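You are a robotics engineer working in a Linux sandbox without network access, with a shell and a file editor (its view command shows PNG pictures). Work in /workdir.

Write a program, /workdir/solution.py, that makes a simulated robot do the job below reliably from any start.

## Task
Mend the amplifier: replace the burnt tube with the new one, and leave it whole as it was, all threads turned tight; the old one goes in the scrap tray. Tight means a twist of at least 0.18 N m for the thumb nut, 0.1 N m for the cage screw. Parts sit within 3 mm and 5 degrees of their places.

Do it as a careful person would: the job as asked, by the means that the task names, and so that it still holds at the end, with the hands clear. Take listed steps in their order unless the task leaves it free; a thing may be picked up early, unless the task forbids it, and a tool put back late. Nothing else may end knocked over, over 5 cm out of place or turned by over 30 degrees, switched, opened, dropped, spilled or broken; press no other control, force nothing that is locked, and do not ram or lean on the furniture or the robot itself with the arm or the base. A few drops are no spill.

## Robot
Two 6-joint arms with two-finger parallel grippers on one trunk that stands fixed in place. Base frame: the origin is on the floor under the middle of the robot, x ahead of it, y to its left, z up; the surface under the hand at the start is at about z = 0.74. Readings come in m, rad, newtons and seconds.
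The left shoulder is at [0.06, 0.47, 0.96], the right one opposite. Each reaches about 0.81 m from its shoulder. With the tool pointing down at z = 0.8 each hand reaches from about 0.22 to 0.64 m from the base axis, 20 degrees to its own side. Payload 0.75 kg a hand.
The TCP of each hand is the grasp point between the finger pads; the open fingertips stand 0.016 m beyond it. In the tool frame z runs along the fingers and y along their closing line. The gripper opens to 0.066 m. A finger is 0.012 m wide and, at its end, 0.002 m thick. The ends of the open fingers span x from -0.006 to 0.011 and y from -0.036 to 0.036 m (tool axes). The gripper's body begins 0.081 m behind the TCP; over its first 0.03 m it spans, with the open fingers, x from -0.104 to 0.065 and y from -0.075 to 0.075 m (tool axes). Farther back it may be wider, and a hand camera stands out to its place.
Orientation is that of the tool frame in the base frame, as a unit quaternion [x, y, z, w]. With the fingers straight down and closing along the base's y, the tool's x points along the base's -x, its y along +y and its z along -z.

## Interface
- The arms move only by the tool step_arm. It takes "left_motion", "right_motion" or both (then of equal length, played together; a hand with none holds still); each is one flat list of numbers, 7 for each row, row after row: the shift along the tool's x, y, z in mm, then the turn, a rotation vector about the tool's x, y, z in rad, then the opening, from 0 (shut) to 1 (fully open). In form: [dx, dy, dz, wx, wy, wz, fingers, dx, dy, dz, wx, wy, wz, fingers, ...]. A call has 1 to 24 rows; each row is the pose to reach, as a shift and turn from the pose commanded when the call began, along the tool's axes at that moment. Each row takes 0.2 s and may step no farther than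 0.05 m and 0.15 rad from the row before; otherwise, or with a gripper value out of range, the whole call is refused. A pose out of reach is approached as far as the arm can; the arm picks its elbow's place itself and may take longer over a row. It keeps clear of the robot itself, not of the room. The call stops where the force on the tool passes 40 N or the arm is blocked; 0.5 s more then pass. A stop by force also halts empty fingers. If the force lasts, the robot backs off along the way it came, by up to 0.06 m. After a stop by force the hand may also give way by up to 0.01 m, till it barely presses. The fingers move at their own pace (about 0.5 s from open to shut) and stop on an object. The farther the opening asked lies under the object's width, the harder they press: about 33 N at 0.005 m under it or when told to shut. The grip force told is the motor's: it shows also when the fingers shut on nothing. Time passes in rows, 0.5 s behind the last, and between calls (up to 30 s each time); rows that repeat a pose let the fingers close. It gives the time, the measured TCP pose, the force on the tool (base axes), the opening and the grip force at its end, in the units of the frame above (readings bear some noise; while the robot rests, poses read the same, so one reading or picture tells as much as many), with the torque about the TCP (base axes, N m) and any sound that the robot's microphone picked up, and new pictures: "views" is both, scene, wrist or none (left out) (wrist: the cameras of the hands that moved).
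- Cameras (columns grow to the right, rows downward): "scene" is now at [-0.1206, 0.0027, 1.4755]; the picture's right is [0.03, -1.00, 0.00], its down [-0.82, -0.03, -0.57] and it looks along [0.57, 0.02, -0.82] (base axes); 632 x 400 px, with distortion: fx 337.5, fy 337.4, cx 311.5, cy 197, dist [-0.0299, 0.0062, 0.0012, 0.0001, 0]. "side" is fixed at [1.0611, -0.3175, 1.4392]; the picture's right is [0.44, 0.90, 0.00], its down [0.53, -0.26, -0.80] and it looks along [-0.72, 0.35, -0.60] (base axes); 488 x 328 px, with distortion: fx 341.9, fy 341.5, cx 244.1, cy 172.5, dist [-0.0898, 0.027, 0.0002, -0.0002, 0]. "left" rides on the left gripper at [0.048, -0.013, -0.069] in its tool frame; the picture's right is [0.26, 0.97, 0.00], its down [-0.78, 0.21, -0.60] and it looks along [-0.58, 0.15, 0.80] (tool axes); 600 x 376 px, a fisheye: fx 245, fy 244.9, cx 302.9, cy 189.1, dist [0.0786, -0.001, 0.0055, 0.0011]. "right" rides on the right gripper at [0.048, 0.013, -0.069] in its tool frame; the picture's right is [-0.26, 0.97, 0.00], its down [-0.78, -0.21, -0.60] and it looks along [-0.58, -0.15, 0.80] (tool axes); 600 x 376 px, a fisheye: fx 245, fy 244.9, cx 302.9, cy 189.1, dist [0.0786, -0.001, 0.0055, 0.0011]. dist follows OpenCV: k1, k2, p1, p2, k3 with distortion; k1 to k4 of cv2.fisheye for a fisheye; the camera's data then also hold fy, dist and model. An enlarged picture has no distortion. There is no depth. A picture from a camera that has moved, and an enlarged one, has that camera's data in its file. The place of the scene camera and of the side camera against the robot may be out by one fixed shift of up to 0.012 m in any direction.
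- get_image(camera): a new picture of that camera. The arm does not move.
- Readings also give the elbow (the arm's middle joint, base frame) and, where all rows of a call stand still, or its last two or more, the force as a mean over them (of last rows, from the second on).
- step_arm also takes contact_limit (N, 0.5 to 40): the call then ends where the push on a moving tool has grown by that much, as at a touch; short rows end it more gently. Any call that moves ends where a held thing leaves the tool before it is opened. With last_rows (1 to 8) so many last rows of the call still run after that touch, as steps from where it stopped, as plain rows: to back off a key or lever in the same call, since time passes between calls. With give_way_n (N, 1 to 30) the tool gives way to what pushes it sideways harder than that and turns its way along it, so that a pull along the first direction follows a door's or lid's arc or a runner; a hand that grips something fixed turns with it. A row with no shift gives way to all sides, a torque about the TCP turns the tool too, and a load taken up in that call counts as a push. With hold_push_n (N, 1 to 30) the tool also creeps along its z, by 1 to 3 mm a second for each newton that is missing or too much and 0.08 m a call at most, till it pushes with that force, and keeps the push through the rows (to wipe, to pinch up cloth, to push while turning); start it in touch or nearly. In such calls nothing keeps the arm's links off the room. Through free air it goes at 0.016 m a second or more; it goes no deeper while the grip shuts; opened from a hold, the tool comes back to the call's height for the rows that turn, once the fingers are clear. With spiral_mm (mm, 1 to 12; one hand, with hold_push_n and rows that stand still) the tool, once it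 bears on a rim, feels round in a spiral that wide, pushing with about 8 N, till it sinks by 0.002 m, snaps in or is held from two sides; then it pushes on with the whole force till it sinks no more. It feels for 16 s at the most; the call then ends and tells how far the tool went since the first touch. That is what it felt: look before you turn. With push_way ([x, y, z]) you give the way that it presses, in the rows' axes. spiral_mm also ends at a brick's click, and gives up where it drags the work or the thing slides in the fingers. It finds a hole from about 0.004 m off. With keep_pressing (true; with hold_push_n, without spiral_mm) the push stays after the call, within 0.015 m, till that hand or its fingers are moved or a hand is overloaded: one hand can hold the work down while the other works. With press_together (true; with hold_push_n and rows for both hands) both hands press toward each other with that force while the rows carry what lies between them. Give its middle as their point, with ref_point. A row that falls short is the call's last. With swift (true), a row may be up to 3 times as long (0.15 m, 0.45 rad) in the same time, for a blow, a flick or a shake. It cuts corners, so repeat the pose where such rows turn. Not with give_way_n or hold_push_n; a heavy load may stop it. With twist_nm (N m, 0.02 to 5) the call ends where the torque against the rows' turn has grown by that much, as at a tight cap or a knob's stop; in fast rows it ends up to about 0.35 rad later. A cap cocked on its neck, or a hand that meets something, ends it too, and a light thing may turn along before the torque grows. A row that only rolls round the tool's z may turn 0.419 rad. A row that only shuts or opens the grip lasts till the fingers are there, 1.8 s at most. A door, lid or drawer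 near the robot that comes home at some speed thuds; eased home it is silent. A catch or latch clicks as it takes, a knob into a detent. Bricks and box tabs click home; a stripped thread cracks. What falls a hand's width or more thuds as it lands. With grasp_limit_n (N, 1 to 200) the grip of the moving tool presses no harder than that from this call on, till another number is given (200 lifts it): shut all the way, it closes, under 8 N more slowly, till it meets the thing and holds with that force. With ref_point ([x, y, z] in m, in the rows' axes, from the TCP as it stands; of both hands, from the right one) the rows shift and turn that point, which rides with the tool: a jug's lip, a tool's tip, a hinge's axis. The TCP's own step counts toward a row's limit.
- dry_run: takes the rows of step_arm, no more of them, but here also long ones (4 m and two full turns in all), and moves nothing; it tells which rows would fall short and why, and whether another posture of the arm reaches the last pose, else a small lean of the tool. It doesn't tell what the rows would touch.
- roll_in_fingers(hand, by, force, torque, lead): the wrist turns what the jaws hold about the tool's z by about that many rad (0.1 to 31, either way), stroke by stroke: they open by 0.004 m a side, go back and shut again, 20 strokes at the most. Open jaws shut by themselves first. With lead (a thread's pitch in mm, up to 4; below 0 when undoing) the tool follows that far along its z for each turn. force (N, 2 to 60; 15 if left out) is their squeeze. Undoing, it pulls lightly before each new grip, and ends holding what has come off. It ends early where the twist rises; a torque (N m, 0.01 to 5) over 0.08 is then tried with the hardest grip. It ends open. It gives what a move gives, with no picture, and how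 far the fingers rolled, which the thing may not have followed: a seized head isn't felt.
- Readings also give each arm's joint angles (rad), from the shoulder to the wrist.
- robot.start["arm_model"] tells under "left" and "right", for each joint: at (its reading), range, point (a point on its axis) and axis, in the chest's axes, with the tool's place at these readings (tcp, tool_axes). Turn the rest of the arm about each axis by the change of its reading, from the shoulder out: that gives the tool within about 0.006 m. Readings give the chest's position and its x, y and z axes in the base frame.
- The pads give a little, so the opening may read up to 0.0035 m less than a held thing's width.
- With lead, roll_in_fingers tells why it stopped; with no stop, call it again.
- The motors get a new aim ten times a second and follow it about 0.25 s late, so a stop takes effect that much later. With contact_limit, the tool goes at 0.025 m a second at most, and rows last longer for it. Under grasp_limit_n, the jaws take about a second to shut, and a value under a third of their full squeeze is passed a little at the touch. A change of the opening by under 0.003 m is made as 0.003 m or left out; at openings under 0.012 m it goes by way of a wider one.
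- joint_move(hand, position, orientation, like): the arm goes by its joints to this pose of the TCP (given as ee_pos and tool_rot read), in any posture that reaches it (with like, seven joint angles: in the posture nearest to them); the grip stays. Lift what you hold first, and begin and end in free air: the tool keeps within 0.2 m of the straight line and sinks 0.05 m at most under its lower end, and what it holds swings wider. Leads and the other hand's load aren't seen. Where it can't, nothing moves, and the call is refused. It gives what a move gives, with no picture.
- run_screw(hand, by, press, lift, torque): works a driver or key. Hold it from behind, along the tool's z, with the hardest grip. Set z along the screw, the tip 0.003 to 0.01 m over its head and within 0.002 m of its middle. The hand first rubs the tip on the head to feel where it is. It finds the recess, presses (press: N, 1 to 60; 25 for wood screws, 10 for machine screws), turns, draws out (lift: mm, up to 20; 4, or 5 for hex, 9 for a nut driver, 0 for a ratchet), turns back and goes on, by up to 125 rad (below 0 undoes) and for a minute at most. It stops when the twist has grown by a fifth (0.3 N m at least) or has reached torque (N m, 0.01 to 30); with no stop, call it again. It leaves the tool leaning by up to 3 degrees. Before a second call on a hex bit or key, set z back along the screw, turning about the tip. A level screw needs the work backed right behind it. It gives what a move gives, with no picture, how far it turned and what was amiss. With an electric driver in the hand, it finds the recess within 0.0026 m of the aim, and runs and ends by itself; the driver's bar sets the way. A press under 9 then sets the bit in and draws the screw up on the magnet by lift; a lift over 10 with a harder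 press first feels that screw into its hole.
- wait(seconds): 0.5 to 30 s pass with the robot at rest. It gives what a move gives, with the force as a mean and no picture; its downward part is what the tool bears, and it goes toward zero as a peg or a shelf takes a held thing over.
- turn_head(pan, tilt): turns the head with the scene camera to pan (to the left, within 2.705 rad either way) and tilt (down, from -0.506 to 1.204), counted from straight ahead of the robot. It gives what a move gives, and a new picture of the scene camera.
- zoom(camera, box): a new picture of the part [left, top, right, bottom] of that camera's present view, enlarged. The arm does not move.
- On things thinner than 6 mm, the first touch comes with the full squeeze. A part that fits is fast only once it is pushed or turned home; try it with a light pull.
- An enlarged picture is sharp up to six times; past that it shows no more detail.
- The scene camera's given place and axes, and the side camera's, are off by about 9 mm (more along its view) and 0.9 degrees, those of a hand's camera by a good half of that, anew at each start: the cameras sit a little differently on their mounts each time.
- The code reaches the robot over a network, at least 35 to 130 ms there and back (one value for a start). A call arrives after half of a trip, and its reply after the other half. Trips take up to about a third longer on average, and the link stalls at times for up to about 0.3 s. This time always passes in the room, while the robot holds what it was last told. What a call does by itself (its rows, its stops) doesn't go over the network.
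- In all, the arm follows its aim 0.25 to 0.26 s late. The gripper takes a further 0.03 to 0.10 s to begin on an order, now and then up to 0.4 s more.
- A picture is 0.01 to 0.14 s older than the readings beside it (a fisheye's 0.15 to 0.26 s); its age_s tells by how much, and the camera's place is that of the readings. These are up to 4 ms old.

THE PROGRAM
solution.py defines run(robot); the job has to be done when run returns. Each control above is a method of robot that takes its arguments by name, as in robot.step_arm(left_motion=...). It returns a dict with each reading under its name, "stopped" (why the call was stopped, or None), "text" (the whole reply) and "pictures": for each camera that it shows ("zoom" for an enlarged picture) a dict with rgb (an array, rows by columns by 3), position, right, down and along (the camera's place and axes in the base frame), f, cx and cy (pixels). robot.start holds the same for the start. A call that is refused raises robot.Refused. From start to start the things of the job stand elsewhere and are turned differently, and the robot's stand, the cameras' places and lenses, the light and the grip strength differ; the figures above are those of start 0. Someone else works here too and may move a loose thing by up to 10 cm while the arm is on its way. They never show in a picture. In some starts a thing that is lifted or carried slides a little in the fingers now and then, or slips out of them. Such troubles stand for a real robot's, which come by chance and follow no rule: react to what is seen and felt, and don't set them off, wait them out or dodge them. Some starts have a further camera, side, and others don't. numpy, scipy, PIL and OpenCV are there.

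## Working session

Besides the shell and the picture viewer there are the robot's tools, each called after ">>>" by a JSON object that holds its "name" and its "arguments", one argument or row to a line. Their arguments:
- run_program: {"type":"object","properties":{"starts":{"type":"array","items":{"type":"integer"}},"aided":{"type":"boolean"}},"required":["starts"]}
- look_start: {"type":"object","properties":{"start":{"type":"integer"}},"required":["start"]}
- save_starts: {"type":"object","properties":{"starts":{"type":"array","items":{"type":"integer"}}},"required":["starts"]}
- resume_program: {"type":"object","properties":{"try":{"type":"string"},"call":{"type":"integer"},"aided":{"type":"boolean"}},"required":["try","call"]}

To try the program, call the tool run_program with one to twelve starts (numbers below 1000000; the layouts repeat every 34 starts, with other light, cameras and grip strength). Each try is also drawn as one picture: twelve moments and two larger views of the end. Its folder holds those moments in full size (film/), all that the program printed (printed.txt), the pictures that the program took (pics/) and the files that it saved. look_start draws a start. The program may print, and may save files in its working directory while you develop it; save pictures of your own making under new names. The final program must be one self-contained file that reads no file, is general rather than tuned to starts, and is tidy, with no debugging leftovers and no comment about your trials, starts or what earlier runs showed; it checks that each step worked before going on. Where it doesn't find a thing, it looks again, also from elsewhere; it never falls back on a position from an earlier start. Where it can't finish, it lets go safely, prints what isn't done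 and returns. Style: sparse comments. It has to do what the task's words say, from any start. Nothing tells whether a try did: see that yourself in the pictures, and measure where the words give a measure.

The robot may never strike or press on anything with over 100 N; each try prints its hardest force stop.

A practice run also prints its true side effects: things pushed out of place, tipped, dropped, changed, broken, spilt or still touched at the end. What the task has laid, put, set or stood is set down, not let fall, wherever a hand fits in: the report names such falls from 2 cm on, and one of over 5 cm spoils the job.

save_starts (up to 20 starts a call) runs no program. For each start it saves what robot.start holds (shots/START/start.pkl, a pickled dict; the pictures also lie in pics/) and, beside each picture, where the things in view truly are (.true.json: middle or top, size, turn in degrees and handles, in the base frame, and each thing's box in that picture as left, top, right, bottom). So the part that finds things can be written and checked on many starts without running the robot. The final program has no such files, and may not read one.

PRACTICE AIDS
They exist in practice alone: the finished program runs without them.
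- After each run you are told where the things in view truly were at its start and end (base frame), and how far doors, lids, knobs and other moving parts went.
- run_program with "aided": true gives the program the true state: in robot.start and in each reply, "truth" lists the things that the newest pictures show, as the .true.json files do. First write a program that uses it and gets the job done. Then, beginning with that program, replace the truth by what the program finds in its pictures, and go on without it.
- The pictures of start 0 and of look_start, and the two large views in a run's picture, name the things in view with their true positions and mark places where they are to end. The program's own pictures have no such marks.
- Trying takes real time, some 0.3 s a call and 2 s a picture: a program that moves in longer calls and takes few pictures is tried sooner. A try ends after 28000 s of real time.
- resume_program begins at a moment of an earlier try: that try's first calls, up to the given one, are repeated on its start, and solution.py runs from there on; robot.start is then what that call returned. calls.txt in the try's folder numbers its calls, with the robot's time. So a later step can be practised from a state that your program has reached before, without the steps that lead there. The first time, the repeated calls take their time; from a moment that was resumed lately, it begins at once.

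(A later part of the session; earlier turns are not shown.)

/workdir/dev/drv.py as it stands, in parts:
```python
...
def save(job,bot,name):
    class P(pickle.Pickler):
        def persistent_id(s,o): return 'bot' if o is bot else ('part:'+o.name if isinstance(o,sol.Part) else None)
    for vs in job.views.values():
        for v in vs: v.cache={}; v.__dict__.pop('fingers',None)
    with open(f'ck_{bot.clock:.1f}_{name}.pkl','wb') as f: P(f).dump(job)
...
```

```bash
cd /workdir; ls runs/098_start609/pics | tail -60 | tr '\n' ' '; echo; awk '$1>=180 && $1<=232 || /^#/' runs/098_start609/log.txt | awk '/^180 /{p=1} /^233 /{p=0} p' | cut -c1-200
```

```text
401_zoom.json 401_zoom.png 403_zoom.json 403_zoom.png 405_zoom.json 405_zoom.png 407_zoom.json 407_zoom.png 412_zoom.json 412_zoom.png 414_zoom.json 414_zoom.png 424_zoom.json 424_zoom.png 426_zoom.json 426_zoom.png 428_zoom.json 428_zoom.png 436_zoom.json 436_zoom.png 438_zoom.json 438_zoom.png 440_zoom.json 440_zoom.png 442_zoom.json 442_zoom.png 444_zoom.json 444_zoom.png 446_zoom.json 446_zoom.png 458_zoom.json 458_zoom.png 493_zoom.json 493_zoom.png 495_zoom.json 495_zoom.png 508_zoom.json 508_zoom.png 510_zoom.json 510_zoom.png 512_zoom.json 512_zoom.png 523_zoom.json 523_zoom.png 525_zoom.json 525_zoom.png 527_zoom.json 527_zoom.png 539_zoom.json 539_zoom.png 541_zoom.json 541_zoom.png 543_zoom.json 543_zoom.png 554_zoom.json 554_zoom.png 556_zoom.json 556_zoom.png 558_zoom.json 558_zoom.png 
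180 719.5 zoom zoom<side_view<take_by_base 
# fit170 tube_foot_shape v=2 at [282.    5.8 987.4] moved [-0.3  1.6  2. ] [-0.   0.3 -0.3] merit 0.56
# fit171 tube_foot_shape v=2 at [282.    5.8 987.8] moved [-0.2 -1.2 -0.5] [-0.1  0.3 -0.3] merit 0.56
181 720.8 r go<take_by_base<hand_to_left n=3 tip=[281.1  17.7 984.3] tilt=[ 0. 41.] q6=2.080 bend=1.53 w=65.9 sq=0 F=[ -5.7 -11.7  -0.2] 
182 722.6 r place<hover<take_by_base n=6 tip=[280.8  18.1 984.3] tilt=[-0.1 41.1] q6=2.081 bend=1.54 w=65.9 sq=0 F=[1.8 2.3 6.2] 
#   miss [1.3 0.5 0.1] bias [0.9 0.2 0. ]
183 724.6 r place<hover<take_by_base n=7 tip=[282.8  19.4 984.7] tilt=[ 0.  41.2] q6=2.076 bend=1.53 w=65.9 sq=0 F=[1.1 1.8 6.1] 
#   miss [-0.7 -0.9 -0.3] bias [ 0.5 -0.3 -0.1]
184 725.6 r set_grip<take_by_base<hand_to_left n=1 tip=[282.6  19.4 984.5] tilt=[-0.  41.3] q6=2.068 bend=1.53 w=31.0 sq=33 F=[-1.1  1.   4.6] 
185 726.6 l set_grip<withdraw<hand_to_left n=1 tip=[ 278.2   32.1 1020.4] tilt=[  0.  -39.8] q6=-1.067 bend=1.60 w=65.9 sq=0 F=[-4.4  2.1 -0.9] 
186 728.1 l go<withdraw<hand_to_left n=5 tip=[ 277.9   64.3 1051.5] tilt=[ -0.1 -39.8] q6=-1.061 bend=1.61 w=65.9 sq=0 F=[  8.1 -11.4   0.8] 
187 728.9 l set_grip<take_by_top<hand_to_left n=1 tip=[ 277.8   64.6 1051.4] tilt=[ -0.1 -39.8] q6=-1.061 bend=1.61 w=65.9 sq=0 F=[ 6.7 -9.6 -0.3] 
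188 729.7 l go<take_by_top<hand_to_left n=1 tip=[ 282.7   67.7 1052.3] tilt=[ -1.  -39.8] q6=-1.065 bend=1.60 w=65.9 sq=0 F=[-10.6   8.6  -5.6] 
189 731.3 l roll<take_by_top<hand_to_left n=4 tip=[ 283.9   67.6 1051.8] tilt=[ -0.9 -39.8] q6=-2.093 bend=1.60 w=65.9 sq=0 F=[-4.2  5.9 -2.4] 
190 731.3 zoom zoom<take_by_top<hand_to_left 
191 733.3 l roll<take_by_top<hand_to_left n=7 tip=[ 285.1   66.9 1052.7] tilt=[ -0.8 -39.8] q6=-0.002 bend=1.59 w=65.9 sq=0 F=[-4.5  5.1 -2. ] 
192 733.3 zoom zoom<take_by_top<hand_to_left 
193 735.4 l roll<take_by_top<hand_to_left n=7 tip=[ 284.1   66.7 1052.5] tilt=[ -1.  -39.8] q6=2.089 bend=1.60 w=65.9 sq=0 F=[-1.   1.2  2.6] 
194 735.4 zoom zoom<take_by_top<hand_to_left 
# fit172 tube_shape v=3 at [280.7   0.9 983.8] moved [-1.8  1.2  3.3] [ 0.3 -0.8  0.8] merit 0.57
# fit173 tube_shape v=3 at [280.8   1.  984.2] moved [-1.7 -1.5  0.8] [-0.2 -0.9  0.9] merit 0.58
# fit174 tube_shape v=3 at [280.7   1.3 984.7] moved [-1.9 -3.9 -1.5] [ 0.8 -0.9  0.8] merit 0.54
# fit175 tube_shape v=3 at [280.8   5.5 989. ] moved [-1.9 -2.6 -0.1] [-1.2  0.9 -0.8] merit 0.50
# fit176 tube_shape v=3 at [279.9   8.6 994. ] moved [-2.8 -2.2  2. ] [-5.5 -2.4  2.5] merit 0.44
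195 736.6 l roll<take_by_top<hand_to_left n=1 tip=[ 284.2   66.8 1052.3] tilt=[ -1.  -39.8] q6=2.146 bend=1.60 w=65.9 sq=0 F=[-2.2  3.1  0. ] 
196 738.0 l go<take_by_top<hand_to_left n=4 tip=[ 280.6   38.5 1015. ] tilt=[  0.5 -40. ] q6=2.149 bend=1.63 w=65.9 sq=0 F=[ 3.1 -0.8  6.4] 
197 739.9 l place<hover<take_by_top n=7 tip=[ 280.2   36.3 1015. ] tilt=[  0.5 -40.1] q6=2.148 bend=1.63 w=65.9 sq=0 F=[ 1.4 -1.7  7.4] 
#   miss [-0.1 -0.6  0.4] bias [ 0.9 -1.5  1.1]
198 741.1 l set_grip<take_by_top<hand_to_left n=1 tip=[ 279.9   36.8 1013.1] tilt=[  0.3 -39.9] q6=2.148 bend=1.63 w=24.5 sq=33 F=[-3.8  4.1  2.6] 
199 742.1 r set_grip<withdraw<hand_to_left n=1 tip=[284.   17.6 980.4] tilt=[ 0.1 40.9] q6=2.072 bend=1.53 w=65.9 sq=0 F=[-4.6 -5.7 -1.3] 
200 743.5 r go<withdraw<hand_to_left n=4 tip=[ 283.7  -13.8 1011.1] tilt=[ 0.2 40.9] q6=2.093 bend=1.58 w=65.9 sq=0 F=[ 9.  13.2 -1.5] 
201 744.9 l roll<inspect_tube<hand_to_left n=4 tip=[ 280.7   36.4 1012.5] tilt=[  0.3 -39.9] q6=2.609 bend=1.63 w=24.5 sq=32 F=[-2.7  2.8  1.6] 
202 744.9 zoom zoom<side_view<inspect_tube 
# fit177 tube_foot_shape v=1 at [285.6  -9.5 974. ] moved [ 1.4 -4.2 -2.3] [ 0.2 -1.7  1.6] merit 0.16
# fit178 tube_foot_shape v=1 at [286.    2.4 977.8] moved [ 1.9  5.  -1.4] [-0.2  1.5 -1.5] merit 0.46
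# fit179 tube_foot_shape v=1 at [286.2   5.2 981.2] moved [ 2.1  4.9 -0.8] [-0.2  1.2 -1.2] merit 0.54
# fit180 tube_foot_shape v=1 at [286.1   5.4 980.8] moved [ 2.1  2.4 -4.1] [-0.2  1.5 -1.4] merit 0.54
# fit181 tube_foot_shape v=1 at [286.4   8.7 985.9] moved [ 2.4  2.8 -1.8] [-0.2  1.  -1. ] merit 0.39
# fit182 tube_foot_shape v=1 at [286.5   9.6 987. ] moved [ 2.6  0.9 -3.6] [-0.1  0.9 -0.9] merit 0.35
203 746.7 l roll<inspect_tube<hand_to_left n=5 tip=[ 281.5   36.6 1011.8] tilt=[  0.5 -39.8] q6=1.572 bend=1.63 w=24.5 sq=33 F=[-6.3  7.7 -0.1] 
204 746.7 zoom zoom<side_view<inspect_tube 
# fit183 tube_foot_shape v=1 at [272.1  -4.6 975. ] moved [-7.5  0.7 -0.8] [ 0.4 -2.1  2. ] merit 0.15
# fit184 tube_foot_shape v=1 at [284.3   1.6 979.1] moved [4.8 4.2 0.4] [-0.   0.1 -0.1] merit 0.43
# fit185 tube_foot_shape v=1 at [284.3   1.5 979.4] moved [ 4.9  1.3 -2.1] [-0.   0.1 -0.1] merit 0.44
# fit186 tube_foot_shape v=1 at [284.2   4.7 982.1] moved [ 4.8  1.7 -2.3] [-0.   0.2 -0.2] merit 0.52
# fit187 tube_foot_shape v=1 at [284.3   7.9 986.4] moved [ 4.9  2.1 -0.8] [-0.  0. -0.] merit 0.39
# fit188 tube_foot_shape v=1 at [284.3   8.3 986.3] moved [ 5.  -0.3 -3.8] [-0.   0.1 -0.1] merit 0.36
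205 748.5 l roll<inspect_tube<hand_to_left n=5 tip=[ 281.6   36.6 1011.5] tilt=[  0.5 -39.8] q6=0.523 bend=1.63 w=24.5 sq=33 F=[-3.9  4.6  0.4] 
206 748.5 zoom zoom<side_view<inspect_tube 
# fit189 tube_foot_shape v=1 at [274.4  -3.7 972.6] moved [-2.  -1.8  0.4] [ 0.3 -1.4  1.4] merit 0.19
# fit190 tube_foot_shape v=1 at [280.8   5.8 972.9] moved [ 4.4  5.  -2.2] [-0.1  0.4 -0.4] merit 0.47
# fit191 tube_foot_shape v=1 at [281.1   7.9 977.6] moved [ 4.7  4.3 -0.4] [-0.2  0.9 -0.9] merit 0.57
# fit192 tube_foot_shape v=1 at [281.1   7.8 977.9] moved [ 4.8  1.4 -2.9] [-0.1  0.6 -0.6] merit 0.54
# fit193 tube_foot_shape v=1 at [281.5  11.3 982.3] moved [ 5.2  2.1 -1.4] [-0.   0.1 -0.1] merit 0.42
# fit194 tube_foot_shape v=1 at [281.7  12.4 984.8] moved [ 5.4  0.4 -1.7] [-0.   0.1 -0.1] merit 0.36
207 750.4 l roll<inspect_tube<hand_to_left n=5 tip=[ 281.6   36.3 1011.4] tilt=[  0.5 -39.9] q6=-0.527 bend=1.63 w=24.5 sq=33 F=[ 0.4 -1.1  3.4] 
208 750.4 zoom zoom<side_view<inspect_tube 
# fit195 tube_foot_shape v=1 at [268.5   1.5 970.4] moved [-10.4   0.2   1.7] [-0.7  3.8 -3.7] merit 0.19
# fit196 tube_foot_shape v=1 at [285.9   8.3 970.4] moved [ 7.   4.3 -1.1] [ 0.5 -2.8  2.7] merit 0.36
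# fit197 tube_foot_shape v=1 at [283.4   9.8 975.3] moved [4.5 2.9 0.9] [-0.1  0.4 -0.3] merit 0.46
# fit198 tube_foot_shape v=1 at [283.5   9.7 975.7] moved [ 4.7  0.  -1.6] [-0.   0.2 -0.2] merit 0.45
# fit199 tube_foot_shape v=1 at [284.5  16.1 975.8] moved [ 5.7  3.7 -4.4] [ 0.2 -1.1  1.1] merit 0.37
# fit200 tube_foot_shape v=1 at [284.3  20.5 980.6] moved [ 5.5  5.3 -2.5] [ 0.2 -1.   1. ] merit 0.35
209 752.2 l roll<inspect_tube<hand_to_left n=5 tip=[ 281.    36.8 1010.8] tilt=[  0.2 -39.7] q6=-1.568 bend=1.63 w=24.5 sq=33 F=[0.7 0.5 1.6] 
210 752.2 zoom zoom<side_view<inspect_tube 
# fit201 tube_foot_shape v=1 at [286.5   6.4 966.9] moved [ 2.9  4.  -0.6] [ 0. -0.  0.] merit 0.28
# fit202 tube_foot_shape v=1 at [286.7   8.8 970.3] moved [ 3.1  3.7 -0.1] [-0.1  0.6 -0.6] merit 0.43
# fit203 tube_foot_shape v=1 at [286.5  11.5 972.9] moved [ 2.9  3.7 -0.5] [-0.1  1.  -0.9] merit 0.51
# fit204 tube_foot_shape v=1 at [286.6  10.5 975.5] moved [ 3.1 -0.1 -0.7] [-0.1  0.6 -0.5] merit 0.50
# fit205 tube_foot_shape v=1 at [286.9  14.4 978.9] moved [ 3.4  1.  -0.2] [-0.   0.1 -0.1] merit 0.40
# fit206 tube_foot_shape v=1 at [287.4  16.9 977.9] moved [ 3.9  0.8 -4.2] [ 1.  -7.3  6.9] merit 0.33
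211 754.0 l roll<inspect_tube<hand_to_left n=5 tip=[ 281.2   37.1 1010.4] tilt=[  0.3 -39.6] q6=-2.620 bend=1.63 w=24.5 sq=33 F=[-6.6  5.8 -0.5] 
212 754.0 zoom zoom<side_view<inspect_tube 
# fit207 tube_foot_shape v=1 at [288.5   2.9 970.1] moved [ 1.3  3.6 -0.3] [-0.1  1.2 -1.1] merit 0.29
# fit208 tube_foot_shape v=1 at [288.6   5.6 974. ] moved [1.5 3.5 0.7] [-0.1  1.1 -1.1] merit 0.47
# fit209 tube_foot_shape v=1 at [288.4   9.4 974.8] moved [ 1.4  4.6 -1.4] [-0.2  1.7 -1.6] merit 0.54
# fit210 tube_foot_shape v=1 at [288.6   8.7 976.9] moved [ 1.6  1.1 -2.2] [-0.1  1.1 -1.1] merit 0.53
# fit211 tube_foot_shape v=1 at [289.1  12.3 980.9] moved [ 2.1  1.9 -1.1] [-0.   0.5 -0.4] merit 0.42
# fit212 tube_foot_shape v=1 at [289.1  11.9 981.3] moved [ 2.1 -1.2 -3.6] [-0.1  0.6 -0.6] merit 0.42
# misses [[2.4, 30.0, 0.9], [5.1, 3.9, 1.5], [5.1, 21.7, 0.7], [4.7, 8.8, 0.6], [3.1, 13.5, 1.4], [1.6, 41.7, 0.2]] [1.8826 0.1299 3.6333] [-0.6782 -0.201   1.1456] 268 [0.0491 0.3561 0.7053 0.657  0.
# room 0.012682021652023905 0.44292117930240066 [0.0041 0.0001 0.0125]
213 758.9 r go<travel<rest n=20 tip=[ 299.1 -377.6 1043.7] tilt=[0.1 0.3] q6=-0.145 bend=1.73 w=65.9 sq=0 F=[ 0.5  1.4 -8.5] 
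214 764.4 l go<travel<plug_tube n=24 tip=[308.1 195.8 942.7] tilt=[-0.4  0.5] q6=-0.024 bend=1.59 w=24.5 sq=34 F=[ 1.3 -1.   6.4] 
215 765.3 l go<travel<plug_tube n=2 tip=[308.1 195.3 904.7] tilt=[-0.4  0.5] q6=-0.024 bend=1.67 w=24.5 sq=34 F=[ 2.1 -1.9  5.4] 
216 767.1 l place<hover<insert n=6 tip=[307.4 195.1 873.5] tilt=[-0.3  0.4] q6=-0.024 bend=1.72 w=24.5 sq=33 F=[ 2.  -2.5  6.8] 
#   miss [ 1.2 -1.   1. ] bias [ 0.7 -0.5  0.6]
217 769.1 l place<hover<insert n=7 tip=[308.8 194.7 873.3] tilt=[-0.4  0.5] q6=-0.027 bend=1.71 w=24.5 sq=33 F=[ 1.1 -3.4  6.2] 
#   miss [-0.1 -0.6  1.1] bias [ 0.7 -0.8  1.2]
218 771.1 l lower<insert<plug_tube n=7 tip=[308.7 194.4 860.6] tilt=[-0.4  0.2] q6=-0.028 bend=1.73 w=24.5 sq=33 F=[ 1.9 -3.4 12.3] 
219 772.5 l lower<insert<plug_tube n=4 tip=[309.  193.9 859.1] tilt=[-0.1 -0.1] q6=-0.026 bend=1.74 w=24.5 sq=33 F=[-2.1  1.2 23.5] heard: snap
220 773.5 l push<plug_tube<fit_new n=2 tip=[308.8 194.  859.2] tilt=[-0.1 -0.1] q6=-0.026 bend=1.74 w=24.5 sq=34 F=[ 4.3 -4.5  4.4] 
221 774.5 l set_grip<let_go<plug_tube n=1 tip=[309.1 193.9 859.2] tilt=[-0.  -0.2] q6=-0.027 bend=1.74 w=38.5 sq=0 F=[ 6.1 -5.   1.3] 
222 776.2 l go<let_go<plug_tube n=6 tip=[308.  195.5 917.6] tilt=[-0.  -0.2] q6=-0.026 bend=1.65 w=38.5 sq=0 F=[-1.3 -0.7 -8.5] 
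223 776.2 zoom zoom<key_turn<fit_new 
# fit213 tube_key_shape v=1 at [305.8 207.8 803.7] moved [ 1.7  0.1 -0. ] [-0.  -0.1 -6.8] merit 0.79
# key -6.770941027683075 0.7881693243980408
224 777.2 l set_grip<grasp<pull_tube n=1 tip=[308.  195.4 918.6] tilt=[-0.  -0.2] q6=-0.026 bend=1.65 w=38.5 sq=0 F=[ 1.2 -0.6 -8.7] 
225 779.2 l go<travel<grasp n=7 tip=[307.5 195.9 904.8] tilt=[-0.1  0.3] q6=-0.006 bend=1.67 w=38.5 sq=0 F=[ 2.5 -0.9  5.9] 
226 781.0 l place<hover<grasp n=6 tip=[307.7 195.9 890.9] tilt=[-0.2  0.1] q6=-0.011 bend=1.70 w=38.5 sq=0 F=[ 0.4 -1.8  6.8] 
#   miss [ 0.2 -0.8 -0.6] bias [ 0.8 -1.2  1. ]
227 783.0 l lower<grasp<pull_tube n=7 tip=[308.3 195.9 856.5] tilt=[-0.3  0.1] q6=-0.016 bend=1.74 w=38.5 sq=0 F=[ 0.3 -2.3  6.4] 
228 783.9 l set_grip<grasp<pull_tube n=1 tip=[307.6 195.3 856.3] tilt=[-0.3  0.1] q6=-0.009 bend=1.74 w=24.5 sq=33 F=[ 2.1 -0.6  8. ] 
229 785.5 l push<pull_tube<fit_new n=5 tip=[309.7 192.8 864.4] tilt=[ 0.4 -0.7] q6=-0.009 bend=1.74 w=24.5 sq=33 F=[-1.   0.6 -9.3] heard: pop
230 787.1 l go<pull_tube<fit_new n=5 tip=[307.4 197.2 913.6] tilt=[-0.5  0.6] q6=-0.010 bend=1.65 w=24.5 sq=33 F=[-0.6 -0.9 -9.7] 
231 787.9 r go<travel<rest n=1 tip=[ 300.1 -378.8 1042.8] tilt=[-0.4 -0.1] q6=-0.145 bend=1.72 w=65.9 sq=0 F=[0.5 1.8 7.3] 
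232 790.3 l go<travel<plug_tube n=9 tip=[308.2 195.8 905.2] tilt=[-0.7  0.2] q6=0.099 bend=1.67 w=24.5 sq=34 F=[ 0.2 -2.9  6.1] 
#   miss [0.6 0.9 0.2] bias [ 1.  -0.8  1.1]
#   miss [ 0.  -0.4  0.3] bias [ 1.  -0.9  1.2]
#   miss [1.  1.2 0.1] bias [ 1.6 -0.2  1.2]
#   miss [-0.3 -0.2  0.7] bias [ 1.5 -0.2  1.5]
# TROUBLE the new tube does not go into its socket the right way Trouble ['fit_new:970']
# fit214 tube_foot_shape v=1 at [270.5   1.6 982.1] moved [-9.7  9.3 -6.9] [-0.6  4.3 -4.3] merit 0.29
# fit215 tube_foot_shape v=1 at [270.4  -5.1 993.6] moved [-9.8 -0.3  1.7] [-0.1  0.8 -0.8] merit 0.25
# fit216 tube_foot_shape v=1 at [ 272.3   -5.3 1000.9] moved [-7.8 -3.3  6.1] [ 0.  -0.2  0.2] merit 0.29
# fit217 tube_foot_shape v=1 at [283.1  -1.2 997.7] moved [ 2.9 -2.1  0.1] [-0.   0.1 -0.1] merit 0.21
# fit218 tube_foot_shape v=1 at [ 282.2   -9.2 1010.6] moved [  2.  -12.9  10.2] [-0.1  1.  -1. ] merit 0.29
# fit219 tube_foot_shape v=1 at [ 281.     0.5 1012.2] moved [ 0.8 -6.   9. ] [-0.5  3.9 -3.8] merit 0.37
# fit220 tube_foot_shape v=1 at [ 281.3    0.1 1013.7] moved [ 1.1 -9.2  7.6] [-0.4  3.5 -3.5] merit 0.39
# fit221 tube_foot_shape v=2 at [ 281.6   -0.6 1014.1] moved [0.5 0.7 1.9] [ 0.1 -0.7  0.6] merit 0.37
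# fit222 tube_foot_shape v=2 at [ 281.8   -0.4 1014.9] moved [ 0.3 -1.9 -0.1] [ 0.1 -0.5  0.5] merit 0.37
#   miss [-0.6 -1.4  3.8] bias [-0.3 -1.   3.5]
#   miss [-0.9 -0.6 -0.1] bias [-0.7 -1.3  3.4]
# fit223 tube_shape v=3 at [274.2  -8.3 991.7] moved [-5.8 -3.5  2.7] [-0.8  3.2 -3.3] merit 0.38
# fit224 tube_shape v=3 at [274.9  -4.5 995.5] moved [-5.2 -2.6  3.7] [-1.3  1.9 -2. ] merit 0.39
# fit225 tube_shape v=3 at [278.9  -4.1 999.4] moved [-1.2 -5.   4.7] [ 1.1  0.5 -0.4] merit 0.31
# fit226 tube_shape v=3 at [ 277.9   -0.3 1001.8] moved [-2.3 -4.   4.4] [ 2.5 -1.7  1.9] merit 0.32
# fit227 tube_shape v=3 at [ 278.1    2.  1005.1] moved [-2.1 -4.6  4.8] [ 1.4 -2.2  2.2] merit 0.33
#   miss [-0.4 -0.1  0.5] bias [-0.2 -0.   0.2]
# TROUBLE the left hand did not get hold Trouble ['fit_new:961', 'hand_to_left:891', 'take_by_top:858']
# fit228 tube_shape v=3 at [279.5  -8.9 995.4] moved [-2.3 -5.4  6.1] [-1.5  0.7 -0.7] merit 0.34
# fit229 tube_shape v=3 at [279.5  -5.  997.5] moved [-2.4 -4.3  5.4] [-1.6 -0.8  0.8] merit 0.34
# fit230 tube_shape v=3 at [275.2  -0.9 996. ] moved [-6.7 -3.1  1. ] [-5.2 -3.7  3.7] merit 0.36
# fit231 tube_shape v=3 at [ 279.2   -0.3 1003.2] moved [-2.7 -5.4  5.5] [ 3.8 -0.6  0.7] merit 0.36
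# fit232 tube_shape v=3 at [ 279.5    2.7 1007.2] moved [-2.4 -5.3  6.6] [ 4.5  0.  -0.1] merit 0.32
#   miss [-0.7  0.2  0.9] bias [-0.5  0.   0.7]
# TROUBLE the left hand did not get hold Trouble ['fit_new:961', 'hand_to_left:891', 'take_by_top:858']
# fit233 tube_shape v=3 at [275.9  -6.2 994.1] moved [-5.6 -2.6  3.9] [ 1.5  2.3 -2.4] merit 0.37
# fit234 tube_shape v=3 at [276.5  -4.7 996. ] moved [-5.  -4.   2.9] [ 0.8 -0.   0. ] merit 0.31
# fit235 tube_shape v=3 at [ 278.3   -2.6 1000.6] moved [-3.2 -4.6  4.8] [ 3.3  0.8 -0.7] merit 0.33
# fit236 tube_shape v=3 at [ 279.    -0.5 1004.3] moved [-2.6 -5.5  5.7] [ 3.7  0.9 -0.8] merit 0.34
# fit237 tube_shape v=3 at [ 278.8    3.3 1007.4] moved [-2.8 -4.5  5.9] [ 1.  -0.2  0.2] merit 0.34
#   miss [-0.4  0.2 -0.1] bias [-0.6  0.1  0.7]
# TROUBLE the left hand did not get hold Trouble ['fit_new:961', 'hand_to_left:891', 'take_by_top:858']
# fit238 tube_shape v=3 at [275.3  -7.7 995.1] moved [-4.4 -3.4  5. ] [ 0.5  1.2 -1.2] merit 0.32
# fit239 tube_shape v=3 at [274.8  -4.9 996.4] moved [-4.9 -3.4  3.4] [ 1.9  1.7 -1.8] merit 0.36
# fit240 tube_shape v=3 at [ 277.7   -3.2 1000.6] moved [-2.1 -4.5  4.8] [ 7.2 -0.8  0.9] merit 0.35
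# fit241 tube_shape v=3 at [ 278.5   -1.4 1005.1] moved [-1.3 -5.6  6.5] [ 3.8 -0.9  1.1] merit 0.34
# fit242 tube_shape v=3 at [ 277.8    1.7 1008.1] moved [-2.  -5.4  6.7] [ 1.5 -1.3  1.4] merit 0.33
#   miss [-0.3  0.3 -1.3] bias [-0.7  0.3 -0.3]
# TROUBLE the left hand did not get hold Trouble ['fit_new:961', 'hand_to_left:891', 'take_by_top:858']
#   miss [ 1.9 -0.3  3.8] bias [ 1.6 -0.1  3.4]
#   miss [-0.2 -0.3  1.1] bias [ 1.5 -0.2  4.1]
```

```bash
cd /workdir; rm -f v/a.png; python - <<'E'
from PIL import Image
import os
names=[436,438,440,442,444,446,458,493,495,508,510,512]
ims=[Image.open(f'runs/098_start609/pics/{n}_zoom.png').convert('RGB') for n in names]
print([i.size for i in ims])
W=400;H=400
m=Image.new('RGB',(W*4,H*3))
for k,i in enumerate(ims):
    i.thumbnail((W,H)); m.paste(i,((k%4)*W,(k//4)*H))
m.save('v/a.png')
E
```

```text
[(600, 600), (600, 600), (600, 600), (600, 600), (600, 600), (600, 600), (632, 396), (600, 600), (600, 600), (600, 600), (600, 600), (600, 600)]
```

View /workdir/v/a.png

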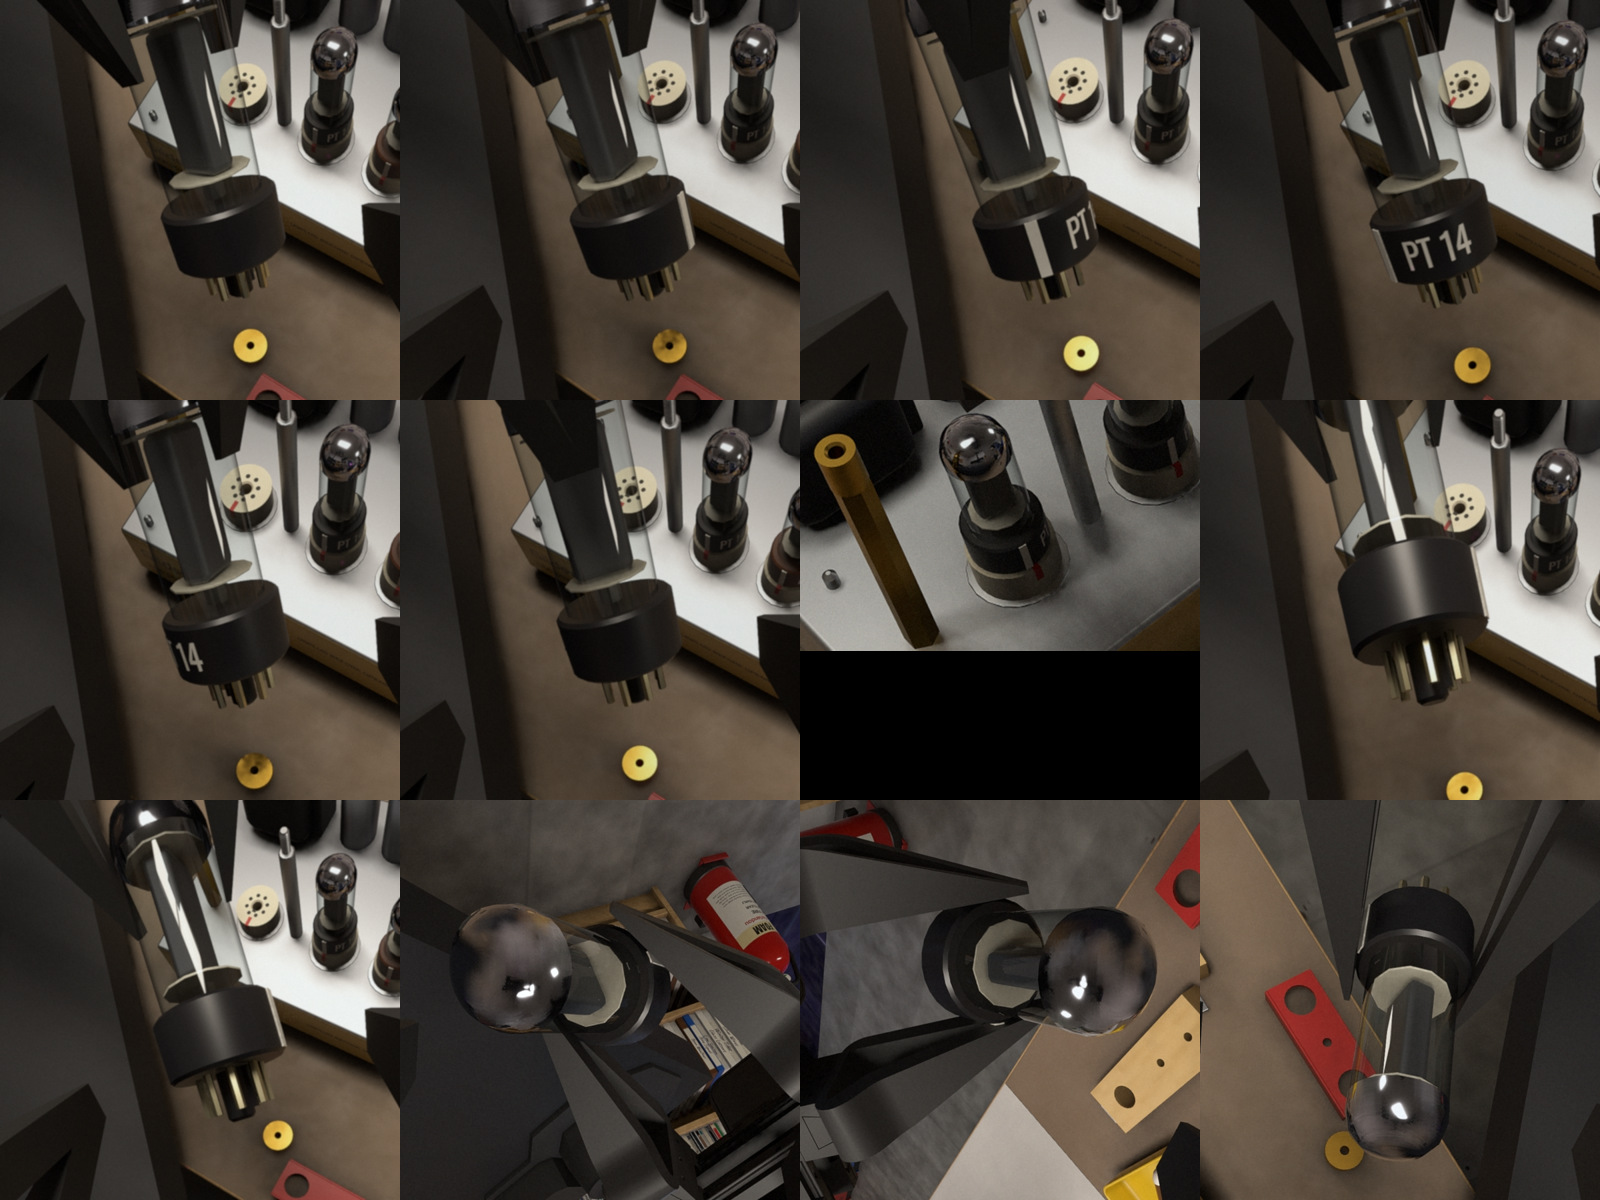

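```bash
cd /workdir; for f in runs/0[7-9]*/log.txt; do k=$(grep "^# key" $f | awk '{printf "%.1f(%.2f) ", $3, $4}'); [ -n "$k" ] && echo "$(basename $(dirname $f)) $k"; done | awk '{printf "%s; ", $0} END {print ""}' | cut -c1-4000; grep -n "def insert" -A12 src/g_job.py; grep -n "def push\|def feel_in\|def lower" -A22 src/b_arm.py | cut -c1-190
```

```text
080_start344 1.2(0.80) ; 080_start351 -0.1(0.80) ; 080_start352 -2.3(0.78) ; 080_start355 -1.2(0.76) ; 080_start358 -0.5(0.79) ; 080_start360 -0.3(0.80) ; 080_start364 1.6(0.78) ; 080_start367 -4.4(0.78) -1.4(0.80) ; 080_start405 -2.2(0.77) ; 081_start351 7.6(0.80) 0.7(0.80) ; 081_start358 -1.6(0.79) ; 081_start367 -1.2(0.81) ; 081_start373 -0.5(0.78) ; 081_start414 0.6(0.78) ; 081_start416 -1.0(0.77) ; 081_start418 -0.3(0.80) ; 081_start421 -0.9(0.81) ; 081_start424 -0.5(0.81) ; 081_start425 -0.2(0.81) ; 081_start427 -0.4(0.80) ; 088_start442 -1.0(0.78) ; 088_start443 -0.3(0.82) ; 088_start450 0.0(0.76) ; 088_start451 -0.4(0.03) ; 088_start452 -0.6(0.78) ; 088_start453 -0.8(0.80) ; 088_start457 -1.3(0.80) ; 088_start460 -0.6(0.80) ; 088_start467 1.4(0.79) ; 088_start473 -0.4(0.75) ; 088_start490 -1.4(0.79) ; 089_start511 -1.2(0.78) ; 089_start514 -1.5(0.77) ; 089_start518 -1.1(0.78) ; 089_start519 0.9(0.81) ; 089_start521 -1.9(0.80) ; 089_start524 -1.5(0.79) ; 089_start525 0.1(0.77) ; 089_start531 0.0(0.80) ; 089_start537 -2.1(0.79) ; 089_start541 -0.5(0.76) ; 089_start555 -1.5(0.80) ; 090_start560 -0.4(0.81) ; 090_start561 0.6(0.80) ; 090_start562 -0.4(0.79) ; 090_start564 0.0(0.79) ; 090_start565 0.1(0.80) ; 090_start571 -2.4(0.79) ; 090_start575 -1.2(0.79) ; 090_start582 0.3(0.75) ; 090_start586 0.6(0.80) ; 090_start589 -3.1(0.77) -0.6(0.79) ; 090_start592 -2.1(0.77) ; 090_start593 -0.8(0.74) ; 093_start595 0.4(0.82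) ; 093_start596 -0.0(0.79) ; 093_start597 -0.1(0.79) ; 093_start599 -2.0(0.81) ; 093_start616 0.2(0.81) ; 093_start620 -0.0(0.79) ; 093_start623 -0.7(0.78) ; 093_start626 -1.2(0.77) ; 093_start627 -1.3(0.78) ; 093_start630 1.4(0.79) ; 097_start605 -0.2(0.78) ; 098_start609 -6.8(0.79) ; 
406:    def insert(self, arm, pose, point, entry, depth=0.0):
407-        """Lower a held part past an entry, feeling round if it rests there; tells how high it has stayed."""
408-        arm.hover(moved(pose, Z * (entry + 0.006)), point=point, within=1.0 * MM, upright=0.25)
409-        first = max(entry - 0.008, depth)
410-        if arm.lower(moved(pose, Z * first), 0.002, point) + first < entry - 0.004:
411-            return arm.lower(moved(pose, Z * depth), 0.004, point) + depth
412-        arm.feel_in()
413-        return arm.height(point) - apply(pose, point)[2]
414-
415-    # ------------------------------------------------------------ the cage
416-
417-    def front_view(self, cage):
418-        corners = apply(self.head_error @ cage, [(x, y, z) for x in (-0.126, 0.126) for y, z in ((-0.051, -0.124), (-0.051, 0), (0.03, 0))])
250:    def lower(self, pose, beyond=0.0, point=TIPS, step=3 * MM):
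251-        """Go on down from a hover, aiming beyond a pose; tells how far above the pose the hand has stayed."""
252-        self.drive(self.between(self.aim, self.aim_for(self.above(pose, -beyond, point)), step), hold=1)
253-        return self.height(point) - apply(pose, point)[2]
254-
255:    def feel_in(self, force=8):
256-        """Press down and feel round in a spiral till the held thing sinks."""
257-        self.cell.play({self: [self.aim] * 2}, hold_push_n=force, spiral_mm=4, push_way=(-self.pose[2, :3]).tolist())
258-        self.aim, self.adrift = self.q.copy(), True
259-
260-    def height(self, point=TIPS):
261-        return apply(self.pose, point)[2]
262-
263-    def bear(self, force, point=TIPS):
264-        """The aim at which the hand stays where it is and pushes down with a force (up, below zero)."""
265-        way = -np.sign(self.chain.jacobian(self.q)[1][2]) * [0, 1, 1, 0, 0, 0]
266-        return self.q + self.sag(self.q, -Z * force, point) + way * BAND * np.clip(force / 2, -1, 1)
267-
268:    def push(self, force, point=TIPS, hold=0):
269-        self.cell.play({self: self.between(self.aim, self.bear(force, point), 0.008, 0.04)}, hold=hold)
270-
271-    def route(self, *poses, step=0.03, turn=0.12):
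272-        path, last = [], self.q
273-        for pose in poses:
274-            q = self.need(pose)
275-            path += self.between(last, q, step, turn)
276-            last = q
277-        path = self.led(path)
278-        return self.between(self.aim, path[0], 0.035, 0.13) + path[1:]
279-
280-    def drive(self, path, hold=0):
281-        """Play aims that have to be followed to their end."""
282-        for _ in range(5):
283-            row = self.cell.play({self: path}, hold)
284-            if not self.cell.cut:
285-                return
286-            # Near full stretch the joints' friction alone can read as a blow.
287-            if self.q[2] - self.chain.straight > 0.75:
288-                break
289-            rest = path[min(row, len(path)) - 1:]
290-            path = self.between(self.aim, rest[0]) + rest[1:]
```

```bash
cd /workdir; cat dev/ck.py | head -40; grep -n "fits" dev/drv.py | head; grep -n "^PADS\|^TIPS\|^MEETING\|^SIDE_GRIP\|^END_GRIP\|^def about\|^def spun" -A1 src/*.py | cut -c1-200; grep -n "^def fit" -A30 src/d_fit.py | cut -c1-180
```

```text
exec(open('/workdir/dev/drv.py').read())
class FakeBot:
    pass
def loadck(path):
    class U(pickle.Unpickler):
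        def persistent_load(s,i): return FakeBot() if i=='bot' else next(p for p in vars(sol).values() if isinstance(p,sol.Part) and p.name==i[5:])
    return U(open(path,'rb')).load()
def tabim(job):
    t=job.tables[job.left]
    im=np.dstack([np.nan_to_num(t.bright,nan=-2)*100+150]*3).clip(0,255).astype(np.uint8); im[t.room==0,2]=200; im=cv2.resize(im,None,fx=2,fy=2,interpolation=cv2.INTER_NEAREST)
    px=lambda p: tuple(int(v) for v in ((p[:2]-t.origin)/t.pitch*2)[::-1])
    for part,M in job.parked.items(): cv2.polylines(im,[np.array([px(p) for p in apply(M,np.array([(1,1,0),(1,-1,0),(-1,-1,0),(-1,1,0)])*part.size*MM/2)])],True,(0,255,0),2)
    pts=t.points(TABLE+0.03)
    for b in job.obstacles(job.left):
        c=np.array([[clearance(p[None],[b]) for p in row[::2]] for row in pts[::2]])
        m=cv2.resize((c<=0).astype(np.uint8),im.shape[1::-1],interpolation=cv2.INTER_NEAREST); cs=cv2.findContours(m,cv2.RETR_LIST,cv2.CHAIN_APPROX_SIMPLE)[0]; cv2.drawContours(im,cs,-1,(255,0,255),1)
    cv2.circle(im,px(job.left.chain.points[1]),6,(255,0,0),-1)
    return im[::-1,::-1]
sol.fit=_fit; fit=_fit; LOG=open('/dev/null','w')
82:        pickle.dump(SHOTS,open('shots.pkl','wb')); pickle.dump(FITS,open('fits.pkl','wb'))
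127:        pickle.dump(SHOTS,open('shots.pkl','wb')); pickle.dump(FITS,open('fits.pkl','wb'))
src/a_geom.py:89:def about(point, turn):
src/a_geom.py-90-    R = rot(turn)
--
src/a_geom.py:117:def spun(pose, way):
src/a_geom.py-118-    """The pose turned about its own z till its y is nearest to a direction."""
--
src/a_geom.py:132:TIPS = Z * TIP
src/a_geom.py-133-
--
src/g_job.py:14:MEETING = frame(rot(-X * np.pi / 4), (0.28, 0, 1.0))
src/g_job.py:15:END_GRIP = frame(DOWN, Z * 0.046) @ shift(-0.003, 0, -TIP)
src/g_job.py:16:PADS = np.array([0.0023, 0, 0.005])
src/g_job.py:17:SIDE_GRIP = frame(np.c_[Z, X, Y], Z * 0.009) @ shift(*-PADS)
src/g_job.py-18-TUBE_POINTS = np.vstack([ring(radius, z, count=12)[:, :3] for radius, z in ((4, -14), (10, -10), (16.5, 0), (16.5, 18), (13, 61), (9, 70), (0, 74))])
87:def fit(shape, pose, views, shifts, turns=(0, 0, 0), grain=0.2):
88-    """The pose near a guess at which a shape lies on the pictures' edges, and how well it does (0 to 1).
89-
90-    The search goes as far as shifts (mm) and turns (degrees) along the shape's own axes.
91-    """
92-    limits = np.r_[np.multiply(shifts, MM), np.radians(turns)]
93-    size = norm(shape(apply(inv(pose), views[0].eye))[:, :3]).max()
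94-    levers = np.array([1, 1, 1, size, size, size])
95-    random, total, spread = np.random.default_rng(0), np.zeros(6), limits.copy()
96-    blur = max((spread * levers).max() / 10, grain * MM)
97-    for last in range(20):
98-        step = blur / 2
99-        count = int(min(norm(spread * levers) / step, 40)) + 2
100-        found = [profiles(shape, pose, v, blur, np.arange(-count, count + 1) * step) for v in views]
101-        strength, J = (np.concatenate(part) for part in zip(*found))
102-        if len(J) < 12:
103-            return pose, 0.0
104-        table, base = strength.ravel().astype(np.float32), np.arange(len(J)) * (2 * count + 1)
105-
106-        def merit(twists):
107-            at = np.clip(twists @ J.T / step + count, 0, 2 * count - 1e-3).astype(np.float32)
108-            index = at.astype(int)
109-            part = at - index
110-            return (table[base + index] * (1 - part) + table[base + index + 1] * part).mean(1)
111-
112-        twists = np.vstack([np.zeros(6), random.uniform(-1, 1, (250 * np.count_nonzero(limits), 6)) * spread])
113-        for noise in (0.3, 0.2, 0.12, 0.07, 0.04, 0.02):
114-            cost = 0.015 * (((total + twists) / (limits + 1e-12)) ** 2).sum(1) - merit(twists)
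115-            best = twists[np.argsort(cost)[:20]]
116-            twists = np.vstack([best, np.repeat(best, 15, 0) + noise * spread * random.normal(size=(300, 6))])
117-        pose, total = pose @ frame(rot(best[0, 3:]), best[0, :3]), total + best[0]
```

```bash
cd /workdir; for f in runs/0[89]*/log.txt; do grep "plug_tube" $f | grep "lower<insert\|feel_in<insert\|push<plug\|let_go<plug" | awk -v n=$(basename $(dirname $f)) '{match($0,/tip=\[[^]]*\]/); s=substr($0,RSTART+5,RLENGTH-6); split(s,a," "); t=substr($4,1,1); o=o sprintf(" %s%.0f%s", t, a[3]-850, ($0~/snap/)?"*":"")} END {if (o!="") printf "%s:%s; ", substr(n,10), o}'; done | cut -c1-5000
```

```text
344: l13 l11* p11 s11 g69; 351: l14 l14 p12* p13 s13 g68; 352: l22 f8* p8 s9 g76; 355: l19 l13 p12* p12 s12 g68; 358: l18 l15* p15 s16 g70; 360: l8 l7* p7 s7 g63; 364: l14 l11* p12 s12 g69; 367: l14 l11 p10* p10 s10 g67 l12 l8 p8* p7 s7 g64; 405: l13 l11* p11 s11 g70; 351: l20 l15 p14* p14 s14 g69 l15 l9 p8* p8 s7 g63; 358: l33 f19 l30 f18 l12 l12 p11* p11 s10 g64; 367: l14 l12 p11* p10 s11 g67; 373: l13 l11* p11 s11 g67; 414: l14 l11* p10 s10 g67; 416: l12 l11* p11 s11 g66; 418: l10 l8* p8 s8 g63; 421: l17 l12 p11 p10* p11 s11 g67; 424: l13 l11* p11 s10 g66; 425: l11 l10* p10 s10 g67; 427: l15 l12 p11* p11 s11 g65; 442: l14 l10* p10 s11 g68; 443: l11 l9* p9 s9 g64; 450: l13 l12* p12 s12 g69; 451: l12 l10 p9* p9 s9 g64; 452: l14 l13 p12* p12 s11 g66; 453: l14 l13 p12* p12 s12 g67; 457: l18 l12 p10* p11 s11 g68; 460: l20 l14 p14* p14 s14 g67; 467: l12 l11* p11 s11 g68; 473: l11 l9* p10 s10 g68; 490: l15 l11 p10* p11 s10 g66; 511: l18 l14 p13* p13 s12 g66; 514: l11 l10* p10 s10 g67; 518: l10 l9* p9 s9 g68; 519: l11 l9* p9 s9 g64; 521: l13 l12 p11* p12 s12 g67; 524: l18 l11 p8* p8 s8 g64; 525: l19 l13 p12* p12 s12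 g67; 531: l11 l10 p10* p10 s10 g66; 537: l18 l14 p13* p12 s13 g70; 541: l10 l8* p8 s8 g66; 555: l14 l13 p12* p12 s12 g67; 560: l12 l9 p8* p8 s8 g64; 561: l14 l14 p13* p13 s11 g67; 562: l12 l11 p10* p10 s9 g63; 564: l11 l10* p10 s10 g63; 565: l10 l9 p8* p8 s8 g64; 571: l15 l11 p10* p10 s10 g66; 575: l11 l10* p10 s10 g68; 582: l12 l10* p11 s10 g67; 586: l24 f11 l11 l10* p10 s10 g66; 589: l21 f8 l20 f7 l26 f12* p12 s13 g84 l15 l8 p7* p7 s7 g61; 592: l12 l4 p3* p3 s3 g62; 593: l10 l6 p5* p5 s5 g61; 595: l14 l12* p12 s12 g68; 596: l12 l12 p10* p10 s10 g66; 597: l15 l10 p9* p9 s9 g64; 599: l11 l9* p9 s10 g67; 616: l10 l8* p9 s9 g67; 620: l9 l8* p8 s8 g64; 623: l12 l9* p9 s9 g65; 626: l9 l1 p-0* p-0 s0 g56; 627: l12 l7 p6* p7 s6 g62; 630: l13 l11* p11 s11 g66; 605: l10 l7 p6* p6 s6 g64; 609: l11 l9* p9 s9 g68 l19 f17 l16 l14 p14 p5 p5 p5; 
```

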